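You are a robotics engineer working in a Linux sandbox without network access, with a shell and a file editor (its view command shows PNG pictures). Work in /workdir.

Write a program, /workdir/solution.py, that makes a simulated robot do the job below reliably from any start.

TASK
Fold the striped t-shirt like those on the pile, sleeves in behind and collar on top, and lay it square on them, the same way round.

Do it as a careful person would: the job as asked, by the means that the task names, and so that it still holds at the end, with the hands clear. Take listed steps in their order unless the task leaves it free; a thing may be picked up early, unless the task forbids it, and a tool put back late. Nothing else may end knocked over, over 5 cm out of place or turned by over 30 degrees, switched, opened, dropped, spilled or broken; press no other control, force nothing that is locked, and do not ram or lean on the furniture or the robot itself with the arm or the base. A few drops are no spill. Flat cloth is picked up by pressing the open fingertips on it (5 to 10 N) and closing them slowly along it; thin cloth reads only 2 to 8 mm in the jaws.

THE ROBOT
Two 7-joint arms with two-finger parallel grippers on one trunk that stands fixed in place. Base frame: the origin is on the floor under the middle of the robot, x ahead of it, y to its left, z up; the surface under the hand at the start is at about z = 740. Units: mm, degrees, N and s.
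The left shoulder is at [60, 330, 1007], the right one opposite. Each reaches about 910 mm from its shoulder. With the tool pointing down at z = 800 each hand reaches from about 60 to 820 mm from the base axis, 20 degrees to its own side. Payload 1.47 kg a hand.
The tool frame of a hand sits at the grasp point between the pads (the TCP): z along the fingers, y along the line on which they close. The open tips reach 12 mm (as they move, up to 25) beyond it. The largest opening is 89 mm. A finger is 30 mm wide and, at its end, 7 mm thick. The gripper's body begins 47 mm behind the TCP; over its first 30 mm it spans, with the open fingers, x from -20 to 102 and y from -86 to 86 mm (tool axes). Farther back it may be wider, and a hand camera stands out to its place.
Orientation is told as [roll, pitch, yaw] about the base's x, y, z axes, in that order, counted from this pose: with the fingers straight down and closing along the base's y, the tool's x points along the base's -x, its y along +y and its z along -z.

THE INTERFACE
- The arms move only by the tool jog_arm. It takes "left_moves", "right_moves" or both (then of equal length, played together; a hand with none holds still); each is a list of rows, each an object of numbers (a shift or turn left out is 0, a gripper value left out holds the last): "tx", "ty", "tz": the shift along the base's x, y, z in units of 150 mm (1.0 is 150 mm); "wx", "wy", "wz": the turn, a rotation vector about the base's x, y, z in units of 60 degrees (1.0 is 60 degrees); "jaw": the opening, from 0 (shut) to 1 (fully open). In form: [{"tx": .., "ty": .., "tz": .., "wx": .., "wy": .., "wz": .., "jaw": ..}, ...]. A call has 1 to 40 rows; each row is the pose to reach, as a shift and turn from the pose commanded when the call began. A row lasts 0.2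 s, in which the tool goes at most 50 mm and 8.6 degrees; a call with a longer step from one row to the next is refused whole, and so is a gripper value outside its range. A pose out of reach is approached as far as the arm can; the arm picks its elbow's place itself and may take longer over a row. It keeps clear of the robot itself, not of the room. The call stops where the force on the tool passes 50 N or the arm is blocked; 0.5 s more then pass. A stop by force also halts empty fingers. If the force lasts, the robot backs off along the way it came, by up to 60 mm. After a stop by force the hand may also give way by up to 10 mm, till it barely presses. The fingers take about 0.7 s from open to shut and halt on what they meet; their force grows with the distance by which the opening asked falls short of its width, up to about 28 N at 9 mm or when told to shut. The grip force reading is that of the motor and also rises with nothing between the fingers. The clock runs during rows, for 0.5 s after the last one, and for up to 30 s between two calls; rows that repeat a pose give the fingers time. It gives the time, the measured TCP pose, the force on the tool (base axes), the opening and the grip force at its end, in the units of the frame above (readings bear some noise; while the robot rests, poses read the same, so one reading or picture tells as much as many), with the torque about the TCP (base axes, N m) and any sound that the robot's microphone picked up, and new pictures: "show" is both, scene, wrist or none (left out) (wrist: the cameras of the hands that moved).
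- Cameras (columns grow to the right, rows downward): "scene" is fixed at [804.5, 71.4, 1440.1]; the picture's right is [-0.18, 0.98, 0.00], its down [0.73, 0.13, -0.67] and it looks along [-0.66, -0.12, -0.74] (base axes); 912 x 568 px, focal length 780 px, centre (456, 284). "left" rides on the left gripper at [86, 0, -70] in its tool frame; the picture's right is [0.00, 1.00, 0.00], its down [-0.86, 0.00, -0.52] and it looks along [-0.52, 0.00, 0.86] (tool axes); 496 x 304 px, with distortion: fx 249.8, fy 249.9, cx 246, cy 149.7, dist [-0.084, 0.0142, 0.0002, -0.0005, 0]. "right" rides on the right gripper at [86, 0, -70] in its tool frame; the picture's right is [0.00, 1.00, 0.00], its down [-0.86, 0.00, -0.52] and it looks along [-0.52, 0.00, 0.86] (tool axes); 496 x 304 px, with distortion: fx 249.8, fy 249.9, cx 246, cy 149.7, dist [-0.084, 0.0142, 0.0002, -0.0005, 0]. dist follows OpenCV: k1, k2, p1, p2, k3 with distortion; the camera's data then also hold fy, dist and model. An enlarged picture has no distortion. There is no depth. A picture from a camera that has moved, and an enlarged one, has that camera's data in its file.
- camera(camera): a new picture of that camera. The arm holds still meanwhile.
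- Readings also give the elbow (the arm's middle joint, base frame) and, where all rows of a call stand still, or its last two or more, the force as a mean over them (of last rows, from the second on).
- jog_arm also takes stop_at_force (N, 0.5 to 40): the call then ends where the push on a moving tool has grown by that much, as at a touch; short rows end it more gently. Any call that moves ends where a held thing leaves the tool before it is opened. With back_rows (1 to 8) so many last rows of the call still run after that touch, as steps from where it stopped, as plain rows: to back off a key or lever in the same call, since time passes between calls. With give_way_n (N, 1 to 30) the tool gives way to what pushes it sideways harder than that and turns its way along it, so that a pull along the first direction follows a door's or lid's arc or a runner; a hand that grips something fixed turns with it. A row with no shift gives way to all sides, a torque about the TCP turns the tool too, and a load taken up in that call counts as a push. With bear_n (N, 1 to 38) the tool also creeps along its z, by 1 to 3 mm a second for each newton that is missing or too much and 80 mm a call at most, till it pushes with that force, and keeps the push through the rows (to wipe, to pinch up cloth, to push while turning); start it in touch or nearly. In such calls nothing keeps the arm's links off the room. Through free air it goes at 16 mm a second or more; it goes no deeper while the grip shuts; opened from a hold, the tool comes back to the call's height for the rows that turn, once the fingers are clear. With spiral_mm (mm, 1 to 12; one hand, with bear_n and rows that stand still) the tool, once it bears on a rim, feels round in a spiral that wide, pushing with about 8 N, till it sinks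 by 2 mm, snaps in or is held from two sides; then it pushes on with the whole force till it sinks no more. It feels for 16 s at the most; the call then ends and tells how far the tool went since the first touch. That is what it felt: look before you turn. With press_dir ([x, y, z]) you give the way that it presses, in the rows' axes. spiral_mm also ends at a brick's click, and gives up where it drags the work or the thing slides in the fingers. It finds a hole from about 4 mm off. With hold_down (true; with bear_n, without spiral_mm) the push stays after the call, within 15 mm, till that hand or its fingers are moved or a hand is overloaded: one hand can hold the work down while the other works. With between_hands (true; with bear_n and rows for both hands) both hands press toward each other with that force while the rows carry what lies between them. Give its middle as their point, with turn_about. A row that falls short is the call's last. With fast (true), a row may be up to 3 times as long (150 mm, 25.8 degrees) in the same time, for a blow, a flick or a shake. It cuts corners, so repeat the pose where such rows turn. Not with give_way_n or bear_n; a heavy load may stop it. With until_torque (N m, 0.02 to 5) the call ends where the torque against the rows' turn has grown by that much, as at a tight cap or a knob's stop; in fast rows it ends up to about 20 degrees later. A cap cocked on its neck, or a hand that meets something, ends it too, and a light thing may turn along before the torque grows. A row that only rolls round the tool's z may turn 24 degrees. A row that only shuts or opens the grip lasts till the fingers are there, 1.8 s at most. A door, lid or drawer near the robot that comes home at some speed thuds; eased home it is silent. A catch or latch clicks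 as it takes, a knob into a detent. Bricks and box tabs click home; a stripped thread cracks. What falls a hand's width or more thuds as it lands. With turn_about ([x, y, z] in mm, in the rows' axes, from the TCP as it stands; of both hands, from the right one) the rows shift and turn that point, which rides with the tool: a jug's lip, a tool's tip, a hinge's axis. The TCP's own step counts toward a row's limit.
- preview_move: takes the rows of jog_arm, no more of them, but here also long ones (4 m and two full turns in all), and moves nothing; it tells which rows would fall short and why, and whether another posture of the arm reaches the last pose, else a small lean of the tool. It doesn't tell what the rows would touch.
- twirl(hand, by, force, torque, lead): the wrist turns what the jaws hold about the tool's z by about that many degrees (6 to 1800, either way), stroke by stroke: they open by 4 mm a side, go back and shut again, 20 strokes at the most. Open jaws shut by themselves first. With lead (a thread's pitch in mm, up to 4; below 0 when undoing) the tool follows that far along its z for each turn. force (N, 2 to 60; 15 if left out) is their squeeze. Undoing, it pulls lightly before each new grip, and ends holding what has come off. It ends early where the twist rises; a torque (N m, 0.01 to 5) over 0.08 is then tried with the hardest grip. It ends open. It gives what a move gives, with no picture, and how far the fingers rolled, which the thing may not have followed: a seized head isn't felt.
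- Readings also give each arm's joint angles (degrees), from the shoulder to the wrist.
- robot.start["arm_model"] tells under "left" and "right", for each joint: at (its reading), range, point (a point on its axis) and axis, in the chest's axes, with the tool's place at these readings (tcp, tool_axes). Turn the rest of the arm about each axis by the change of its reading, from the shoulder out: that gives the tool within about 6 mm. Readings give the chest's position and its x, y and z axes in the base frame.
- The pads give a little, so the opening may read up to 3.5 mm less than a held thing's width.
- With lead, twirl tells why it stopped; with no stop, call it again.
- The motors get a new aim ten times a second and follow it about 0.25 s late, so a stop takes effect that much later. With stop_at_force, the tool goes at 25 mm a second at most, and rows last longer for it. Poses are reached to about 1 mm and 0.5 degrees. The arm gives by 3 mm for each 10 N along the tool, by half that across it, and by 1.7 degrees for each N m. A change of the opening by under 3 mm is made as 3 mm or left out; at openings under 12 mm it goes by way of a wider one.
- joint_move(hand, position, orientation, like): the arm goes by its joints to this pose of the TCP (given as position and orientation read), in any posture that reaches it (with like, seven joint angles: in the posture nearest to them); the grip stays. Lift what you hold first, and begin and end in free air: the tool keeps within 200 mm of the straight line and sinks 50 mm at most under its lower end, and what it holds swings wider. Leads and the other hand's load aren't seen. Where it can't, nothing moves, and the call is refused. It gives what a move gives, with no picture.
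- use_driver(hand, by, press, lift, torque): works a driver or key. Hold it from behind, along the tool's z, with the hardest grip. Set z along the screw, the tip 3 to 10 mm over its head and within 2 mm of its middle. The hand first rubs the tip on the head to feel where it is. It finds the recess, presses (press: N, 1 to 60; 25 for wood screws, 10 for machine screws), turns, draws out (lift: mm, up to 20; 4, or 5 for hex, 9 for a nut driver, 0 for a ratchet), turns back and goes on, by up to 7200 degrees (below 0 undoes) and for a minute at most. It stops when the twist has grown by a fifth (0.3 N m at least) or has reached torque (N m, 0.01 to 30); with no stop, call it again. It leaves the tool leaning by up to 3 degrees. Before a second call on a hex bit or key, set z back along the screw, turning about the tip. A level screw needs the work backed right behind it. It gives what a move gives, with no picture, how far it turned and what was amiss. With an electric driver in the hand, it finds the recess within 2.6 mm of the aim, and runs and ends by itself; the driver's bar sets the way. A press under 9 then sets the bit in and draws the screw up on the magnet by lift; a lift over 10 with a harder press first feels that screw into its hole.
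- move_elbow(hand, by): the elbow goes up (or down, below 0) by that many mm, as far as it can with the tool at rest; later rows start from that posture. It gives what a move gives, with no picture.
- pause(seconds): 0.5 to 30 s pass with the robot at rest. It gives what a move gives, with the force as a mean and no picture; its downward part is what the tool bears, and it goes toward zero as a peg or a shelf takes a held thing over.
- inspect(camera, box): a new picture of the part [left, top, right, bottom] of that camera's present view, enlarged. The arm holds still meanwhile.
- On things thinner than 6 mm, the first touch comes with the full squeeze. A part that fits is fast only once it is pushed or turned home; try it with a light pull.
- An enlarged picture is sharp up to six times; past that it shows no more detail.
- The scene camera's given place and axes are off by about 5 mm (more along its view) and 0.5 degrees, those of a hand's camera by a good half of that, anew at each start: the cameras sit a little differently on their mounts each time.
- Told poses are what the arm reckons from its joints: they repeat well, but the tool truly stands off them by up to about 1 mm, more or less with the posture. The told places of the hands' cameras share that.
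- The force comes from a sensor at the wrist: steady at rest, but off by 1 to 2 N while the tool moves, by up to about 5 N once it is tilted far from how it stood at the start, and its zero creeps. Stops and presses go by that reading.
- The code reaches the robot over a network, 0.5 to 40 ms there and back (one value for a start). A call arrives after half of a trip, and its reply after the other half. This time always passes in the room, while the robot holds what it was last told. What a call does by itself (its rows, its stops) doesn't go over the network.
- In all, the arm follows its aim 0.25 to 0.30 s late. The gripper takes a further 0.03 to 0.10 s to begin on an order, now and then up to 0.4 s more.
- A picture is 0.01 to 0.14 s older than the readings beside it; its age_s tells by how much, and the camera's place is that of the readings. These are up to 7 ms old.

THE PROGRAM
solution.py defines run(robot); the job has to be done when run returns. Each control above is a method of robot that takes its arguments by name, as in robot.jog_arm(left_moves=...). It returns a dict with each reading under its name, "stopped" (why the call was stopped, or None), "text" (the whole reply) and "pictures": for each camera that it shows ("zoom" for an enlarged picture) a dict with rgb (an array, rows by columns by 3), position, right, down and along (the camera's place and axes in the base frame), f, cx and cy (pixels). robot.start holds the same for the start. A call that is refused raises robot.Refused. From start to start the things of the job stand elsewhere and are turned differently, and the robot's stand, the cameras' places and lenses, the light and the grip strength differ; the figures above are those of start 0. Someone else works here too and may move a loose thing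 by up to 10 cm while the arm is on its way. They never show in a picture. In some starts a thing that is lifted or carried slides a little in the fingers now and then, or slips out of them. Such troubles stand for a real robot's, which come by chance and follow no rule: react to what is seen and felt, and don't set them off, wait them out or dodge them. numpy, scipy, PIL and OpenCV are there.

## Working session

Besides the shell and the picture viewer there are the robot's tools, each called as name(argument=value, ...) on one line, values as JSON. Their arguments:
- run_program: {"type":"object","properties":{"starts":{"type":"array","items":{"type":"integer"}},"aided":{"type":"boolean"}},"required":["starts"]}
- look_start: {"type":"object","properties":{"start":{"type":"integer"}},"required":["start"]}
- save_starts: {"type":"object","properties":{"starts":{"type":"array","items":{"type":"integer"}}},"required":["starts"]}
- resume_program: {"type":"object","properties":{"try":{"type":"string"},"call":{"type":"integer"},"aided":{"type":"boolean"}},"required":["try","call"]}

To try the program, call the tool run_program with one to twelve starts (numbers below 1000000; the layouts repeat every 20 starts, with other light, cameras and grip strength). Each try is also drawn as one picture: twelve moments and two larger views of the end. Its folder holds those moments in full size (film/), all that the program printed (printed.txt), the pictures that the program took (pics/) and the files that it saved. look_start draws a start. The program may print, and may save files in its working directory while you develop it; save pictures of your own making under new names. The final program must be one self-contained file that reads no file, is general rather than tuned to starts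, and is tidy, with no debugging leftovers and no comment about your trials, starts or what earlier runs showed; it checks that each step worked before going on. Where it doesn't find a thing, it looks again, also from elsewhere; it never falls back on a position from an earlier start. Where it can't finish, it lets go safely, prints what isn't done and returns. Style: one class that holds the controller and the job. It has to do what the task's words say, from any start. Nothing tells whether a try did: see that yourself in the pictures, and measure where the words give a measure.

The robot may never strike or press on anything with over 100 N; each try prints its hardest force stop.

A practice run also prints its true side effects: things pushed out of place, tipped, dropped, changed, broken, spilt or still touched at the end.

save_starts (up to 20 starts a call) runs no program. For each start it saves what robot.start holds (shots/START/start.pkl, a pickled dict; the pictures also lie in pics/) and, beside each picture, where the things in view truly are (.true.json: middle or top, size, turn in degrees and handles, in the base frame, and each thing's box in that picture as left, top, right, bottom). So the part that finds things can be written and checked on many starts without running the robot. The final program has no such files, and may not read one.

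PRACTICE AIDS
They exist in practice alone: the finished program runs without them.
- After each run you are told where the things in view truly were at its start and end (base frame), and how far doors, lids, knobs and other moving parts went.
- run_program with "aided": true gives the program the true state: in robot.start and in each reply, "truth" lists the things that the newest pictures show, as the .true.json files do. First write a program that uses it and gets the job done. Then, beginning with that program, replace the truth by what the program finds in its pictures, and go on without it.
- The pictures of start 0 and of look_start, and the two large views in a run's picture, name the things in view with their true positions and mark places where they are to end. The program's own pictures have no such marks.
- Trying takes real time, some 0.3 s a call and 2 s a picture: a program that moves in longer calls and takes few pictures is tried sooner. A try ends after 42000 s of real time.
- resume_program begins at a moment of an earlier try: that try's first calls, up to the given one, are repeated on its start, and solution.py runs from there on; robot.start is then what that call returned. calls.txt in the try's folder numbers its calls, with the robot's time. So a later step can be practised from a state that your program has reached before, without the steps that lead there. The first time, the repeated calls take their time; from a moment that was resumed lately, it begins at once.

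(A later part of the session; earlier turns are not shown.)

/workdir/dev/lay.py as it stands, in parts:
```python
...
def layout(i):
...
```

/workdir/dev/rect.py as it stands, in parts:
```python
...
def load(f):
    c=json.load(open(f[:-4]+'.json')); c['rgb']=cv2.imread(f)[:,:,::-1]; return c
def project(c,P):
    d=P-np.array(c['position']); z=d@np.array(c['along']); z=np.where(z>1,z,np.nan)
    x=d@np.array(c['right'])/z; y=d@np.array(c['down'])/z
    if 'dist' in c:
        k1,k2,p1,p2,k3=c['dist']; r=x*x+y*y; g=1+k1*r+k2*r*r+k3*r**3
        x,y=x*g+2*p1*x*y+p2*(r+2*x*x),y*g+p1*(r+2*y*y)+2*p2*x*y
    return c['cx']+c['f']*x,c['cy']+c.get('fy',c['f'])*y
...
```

View /workdir/dev/view.png

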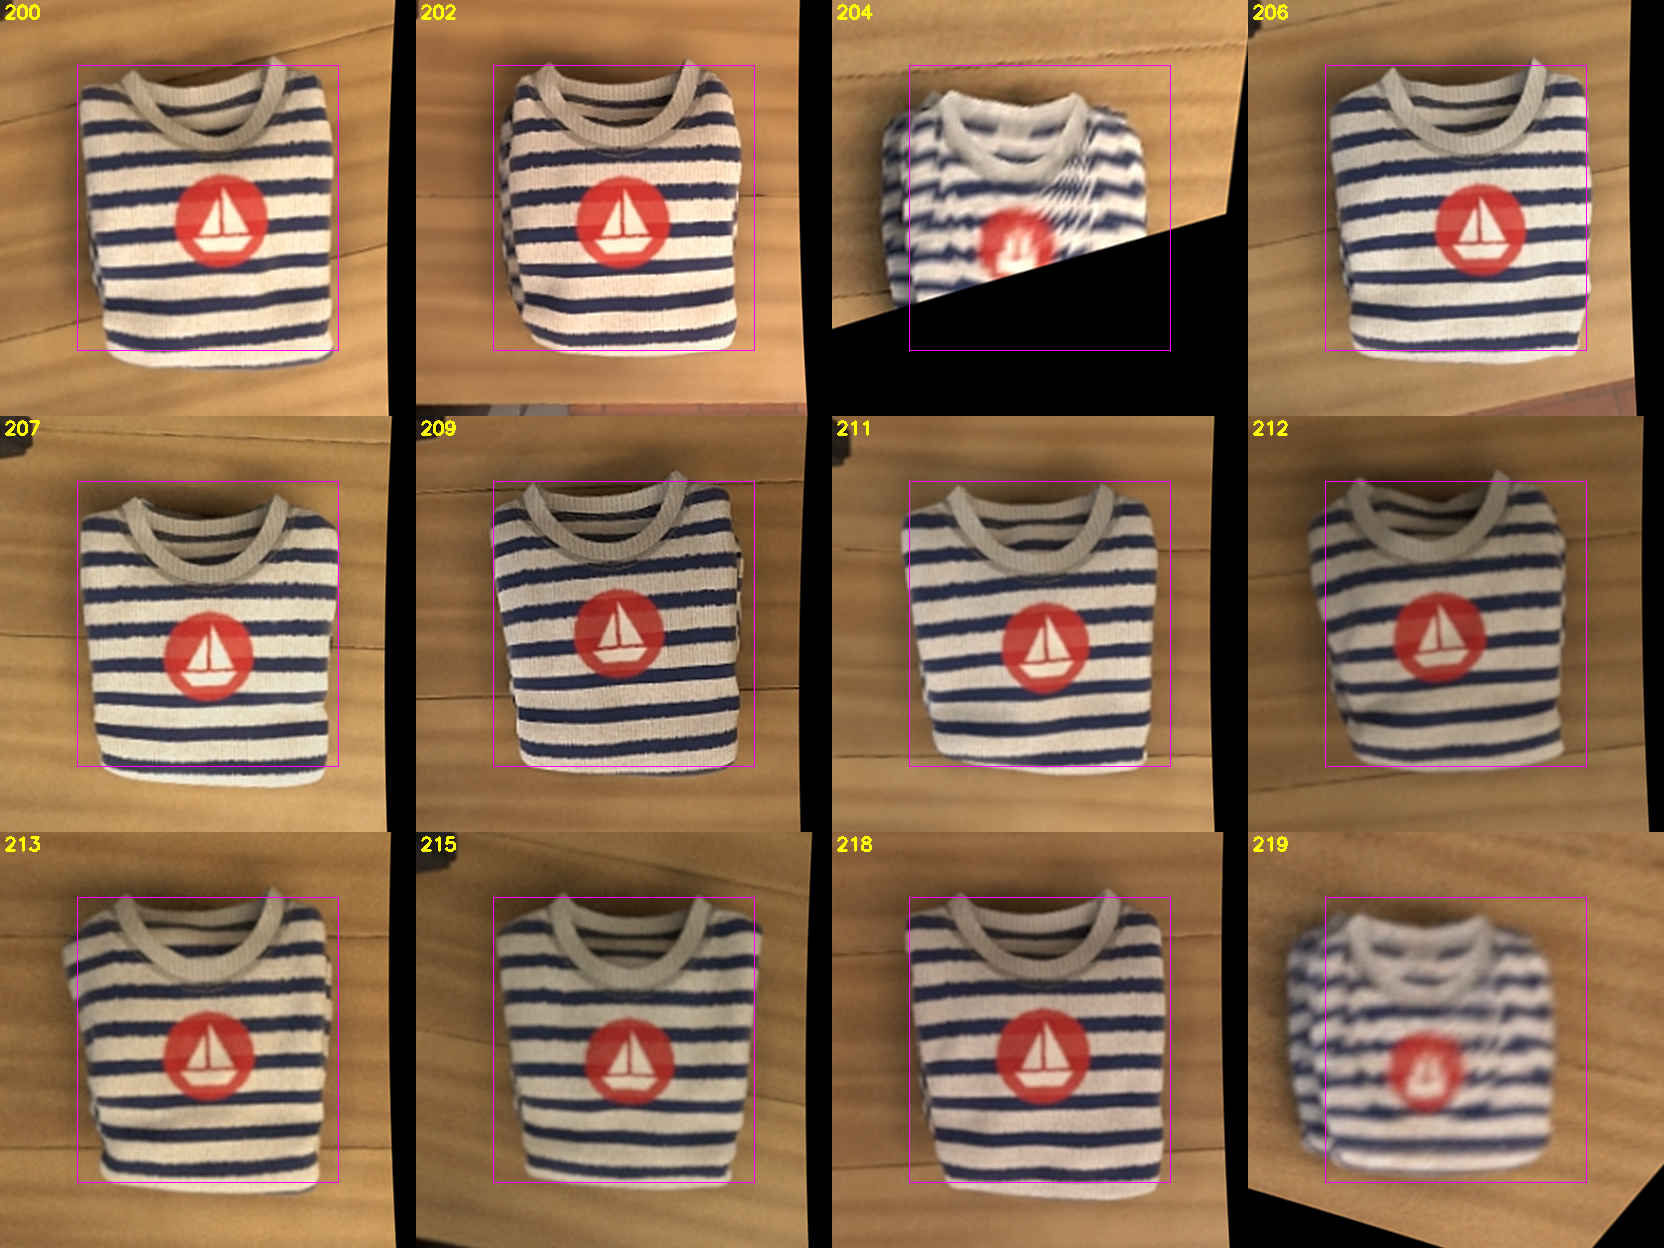

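```bash
cd /workdir/dev; python3 - <<'EOF'
import cv2,glob,numpy as np
ims=[]
for n,idx in ((202,(9,10)),(204,(-6,-5)),(219,(-2,-1))):
    fs=sorted(glob.glob('/workdir/runs/024_start%d/map*.jpg'%n))
    for i in idx:
        im=cv2.imread(fs[i])[150:700,200:800].copy(); cv2.putText(im,'%d %s'%(n,fs[i][-15:]),(4,18),0,.6,(0,255,255),2); ims.append(im)
cv2.imwrite('view.png',np.vstack([np.hstack(ims[0::2]),np.hstack(ims[1::2])]))
EOF
grep -h -A1 FAIL ../runs/024_*/log.txt | cut -c1-260; tail -22 ../runs/024_start219/log.txt | cut -c1-200; tail -12 ../runs/024_start218/log.txt | cut -c1-200
```

```text
move:667 t=152.2 real=2864 FAIL [289, -273, 811] g23.5 F2 sw38 | [292, -394, 813] g24.1 F4 sw5 stopped in row 5 (right hand): the force on the tool changed by as much as was asked; the commanded pose now lies on the row's line, as far along as the tool got
    joints [22.9, 50.1, 52.7, 100.1, -51.7, 35.5, 9.1] [-14.4, -24.9, -12.1, 168.6, 12.3, 42.9, 54.5]
--
move:667 t=122.7 real=2069 FAIL [354, -277, 813] g24.0 F2 sw45 | [331, -397, 815] g23.6 F3 sw4 stopped in row 5 (right hand): the force on the tool changed by as much as was asked; the commanded pose now lies on the row's line, as far along as the tool got
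    joints [19.3, 58.0, 56.1, 89.1, -46.6, 42.7, -15.7] [-9.6, -18.7, -13.4, 164.0, 16.9, 38.3, 65.3]
--
move:667 t=126.0 real=2318 FAIL [354, -331, 814] g24.1 F2 sw46 | [358, -451, 814] g24.4 F4 sw2 stopped in row 5 (right hand): the force on the tool changed by as much as was asked; the commanded pose now lies on the row's line, as far along as the tool got
    joints [29.9, 63.2, 53.8, 75.3, -51.0, 46.6, -0.9] [-7.4, -6.6, -21.6, 151.6, 14.9, 43.2, 47.9]
--
move:667 t=128.7 real=2317 FAIL [349, -304, 814] g23.4 F2 sw44 | [346, -426, 815] g23.4 F3 sw5 stopped in row 5 (right hand): the force on the tool changed by as much as was asked; the commanded pose now lies on the row's line, as far along as the tool got
    joints [25.2, 59.1, 53.5, 84.0, -49.0, 42.9, -4.8] [-3.0, -12.2, -23.9, 157.2, 13.7, 40.9, 55.2]
--
move:667 t=126.8 real=2353 FAIL [391, -298, 813] g23.5 F1 sw46 | [393, -419, 815] g24.0 F3 sw1 stopped in row 5 (right hand): the force on the tool changed by as much as was asked; the commanded pose now lies on the row's line, as far along as the tool got
    joints [23.6, 61.7, 54.2, 79.4, -49.6, 45.5, -5.6] [-4.7, -3.7, -16.8, 148.8, 19.3, 41.9, 52.7]
--
move:667 t=120.4 real=2201 FAIL [375, -315, 814] g23.2 F2 sw46 | [377, -436, 815] g23.5 F3 sw1 stopped in row 5 (right hand): the force on the tool changed by as much as was asked; the commanded pose now lies on the row's line, as far along as the tool got
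    joints [26.8, 62.6, 54.0, 76.8, -50.0, 46.5, -4.2] [-9.7, -4.7, -15.5, 149.9, 18.0, 42.8, 50.3]
--
move:667 t=129.5 real=2368 FAIL [353, -247, 812] g22.4 F2 sw40 | [376, -366, 814] g23.5 F2 sw1 stopped in row 5 (right hand): the force on the tool changed by as much as was asked; the commanded pose now lies on the row's line, as far along as the tool got
    joints [15.7, 51.5, 54.8, 99.8, -56.1, 37.1, 15.4] [-8.4, -7.8, -5.2, 153.6, 19.6, 42.0, 50.0]
>> strip {'origin': [289.7, -11.6], 'angle': -4.9, 'width': 145.3, 'length': 347.5, 'span': 149.9}
   CORN z0 hL[-181, 19, 2] hR[-180, -19, 1] sR[88, 20, 5] sL[72, -28, 7] nk[156, 0, 2]
move:667 t=76.0 real=1304  [430, 199, 1000] g88.9 F1 sw72 | [429, -199, 1000] g88.5 F1 sw69
move:667 t=86.4 real=1335  [466, 34, 829] g69.9 F0 sw48 | [456, -86, 829] g70.3 F1 sw1
>> unmoved True
move:667 t=88.2 real=1351  [466, 36, 782] g69.9 F1 sw47 | [456, -85, 782] g70.3 F0 sw2
move:667 t=97.3 real=1740  [467, 34, 770] g7.2 F7 sw46 | [458, -85, 770] g7.2 F8 sw3
move:664 t=98.1 real=1775  [465, 36, 788] g7.2 F1 sw46 | [454, -87, 788] g7.2 F1 sw2
>> slipped ('fold_onto_pile', 1, 1, 'right')
move:667 t=103.7 real=1968  [466, 36, 778] g7.2 F1 sw46 | [454, -87, 780] g0.0 F1 sw2
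move:667 t=105.5 real=2027  [466, 36, 778] g39.9 F0 sw46 | [453, -87, 780] g39.9 F0 sw2
move:667 t=107.0 real=2052  [465, 36, 934] g39.9 F0 sw49 | [454, -86, 934] g39.9 F0 sw-0
move:667 t=108.7 real=2058  [431, 200, 1000] g39.9 F1 sw48 | [430, -200, 1000] g39.9 F0 sw-1
move:667 t=117.9 real=2087  [364, 90, 1130] g88.9 F0 sw57 | [346, -139, 1130] g88.9 F1 sw60
   TRUE [465.0, -25.0, 750.0] [[320.0, 16.0, 742.0], [315.0, -27.0, 741.0], [532.0, -14.0, 745.0], [511.0, -60.0, 747.0]] neck [596.0, -42.0, 742.0] top 784.0 0.43
>> frames {'origin': [318.6, -13.9], 'angle': -5.5} {'origin': [317.1, -1.2], 'angle': -7.1} [0.0, 0.0]
>> edge 1 [72.0, 72.0, 72.0, 72.0, 71.0, 70.0, 69.0, 69.0, 69.0, 71.0, 72.0, 72.0, 72.0, 74.0, 74.0, 75.0, 75.0, 73.0, 51.0, 0.0]
>> edge -1 [73.0, 73.0, 73.0, 74.0, 73.0, 73.0, 73.0, 72.0, 72.0, 74.0, 71.0, 71.0, 73.0, 74.0, 73.0, 74.0, 73.0, 71.0, 62.0, -0.0]
>> strip {'origin': [317.5, -8.6], 'angle': -6.0, 'width': 144.5, 'length': 292.7, 'span': 150.1}
   CORN z0 hL[-149, 22, 2] hR[-148, -21, 1] sR[65, 20, 5] sL[50, -29, 7] nk[132, 0, 2]
move:667 t=120.0 real=2098  [364, 90, 1130] g39.5 F1 sw57 | [347, -140, 1129] g39.9 F1 sw60
move:667 t=120.8 real=2100  [364, 90, 1130] g39.5 F1 sw57 | [347, -140, 1129] g39.9 F1 sw60
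>> laid {'origin': [346.0, -359.5], 'angle': 0.9, 'width': 151.1, 'length': 191.8, 'span': 157.1} [-14.0, 4.0, 3.0, 0.0] [92.0, 0.0]
   CORN z40 hL[69, 33, 4] hR[38, -29, 14] sR[14, 31, 20] sL[9, -18, 9] nk[78, 1, 2]
>> top before 826.0 [432.0, -359.0, 799.0] 0.26
move:667 t=124.3 real=2332  [384, -293, 861] g25.1 F2 sw44 | [380, -412, 861] g23.9 F0 sw4
move:667 t=127.5 real=2402  [385, -294, 814] g23.9 F2 sw44 | [381, -415, 816] g23.9 F2 sw2
>> pat z [11, 12]
move:667 t=129.8 real=2430  [384, -293, 960] g23.9 F2 sw44 | [379, -414, 960] g23.9 F0 sw7
move:667 t=133.3 real=2439  [431, 150, 1000] g23.9 F1 sw44 | [380, -414, 960] g23.9 F0 sw7
move:667 t=134.9 real=2443  [431, 150, 1000] g23.9 F1 sw44 | [433, -299, 999] g88.7 F0 sw-6
>> laid {'origin': [345.0, -359.6], 'angle': 0.8, 'width': 152.1, 'length': 191.6, 'span': 158.0} [-14.0, 3.0, 2.0, -0.0] [91.0, -0.0]
   CORN z40 hL[69, 32, 4] hR[38, -30, 14] sR[14, 30, 20] sL[9, -18, 9] nk[77, 0, 2]
>> top after 818.0 [431.0, -359.0, 796.0] 0.27
```

View /workdir/dev/view.png

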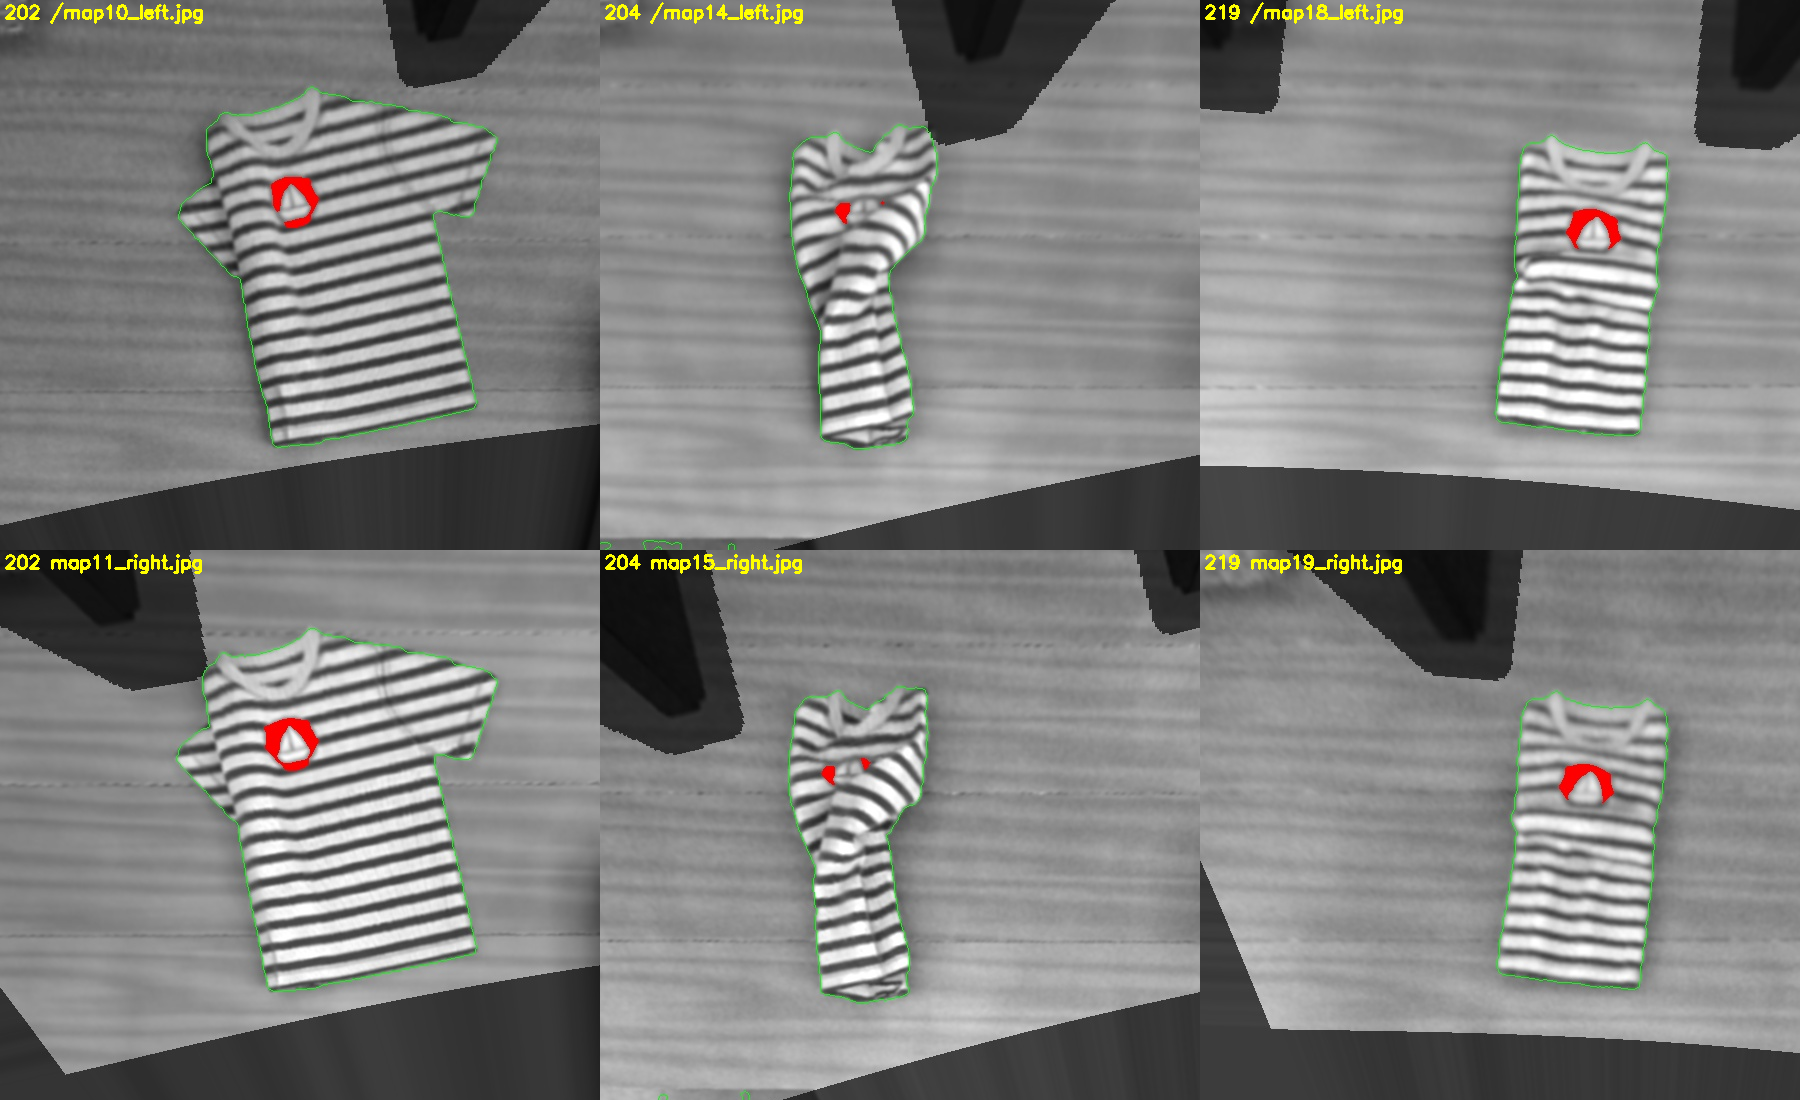

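```bash
cd /workdir/dev; python3 - <<'EOF'
import cv2,glob,numpy as np,sys
from rect import *; from lay import *
cols=[]
for n in (200,202,206,207,209,211,212,213,215,218):
    d='/workdir/runs/024_start%d'%n; x,y,b=layout(n%20)[1]
    fs=sorted(glob.glob(d+'/pics/*_scene.png'))[-2:]; ims=[]
    c=load(fs[0]); u,v=project(c,np.array([[x,y,790.]])); u,v=int(u[0]),int(v[0])
    if not(60<u<850 and 60<v<510): continue
    for f in fs:
        im=cv2.copyMakeBorder(cv2.imread(f),200,200,200,200,0); r=105
        im=cv2.resize(im[v+200-80:v+200+80,u+200-r:u+200+r],(441,336),interpolation=cv2.INTER_CUBIC); cv2.putText(im,'%d'%n,(4,18),0,.6,(0,255,255),2); ims.append(im)
    cols.append(np.hstack(ims))
cols=cols[:len(cols)//2*2][:8]
cv2.imwrite('view.png',np.vstack([np.hstack(cols[i:i+2]) for i in range(0,len(cols),2)]))
EOF
```

```text
(no output)
```

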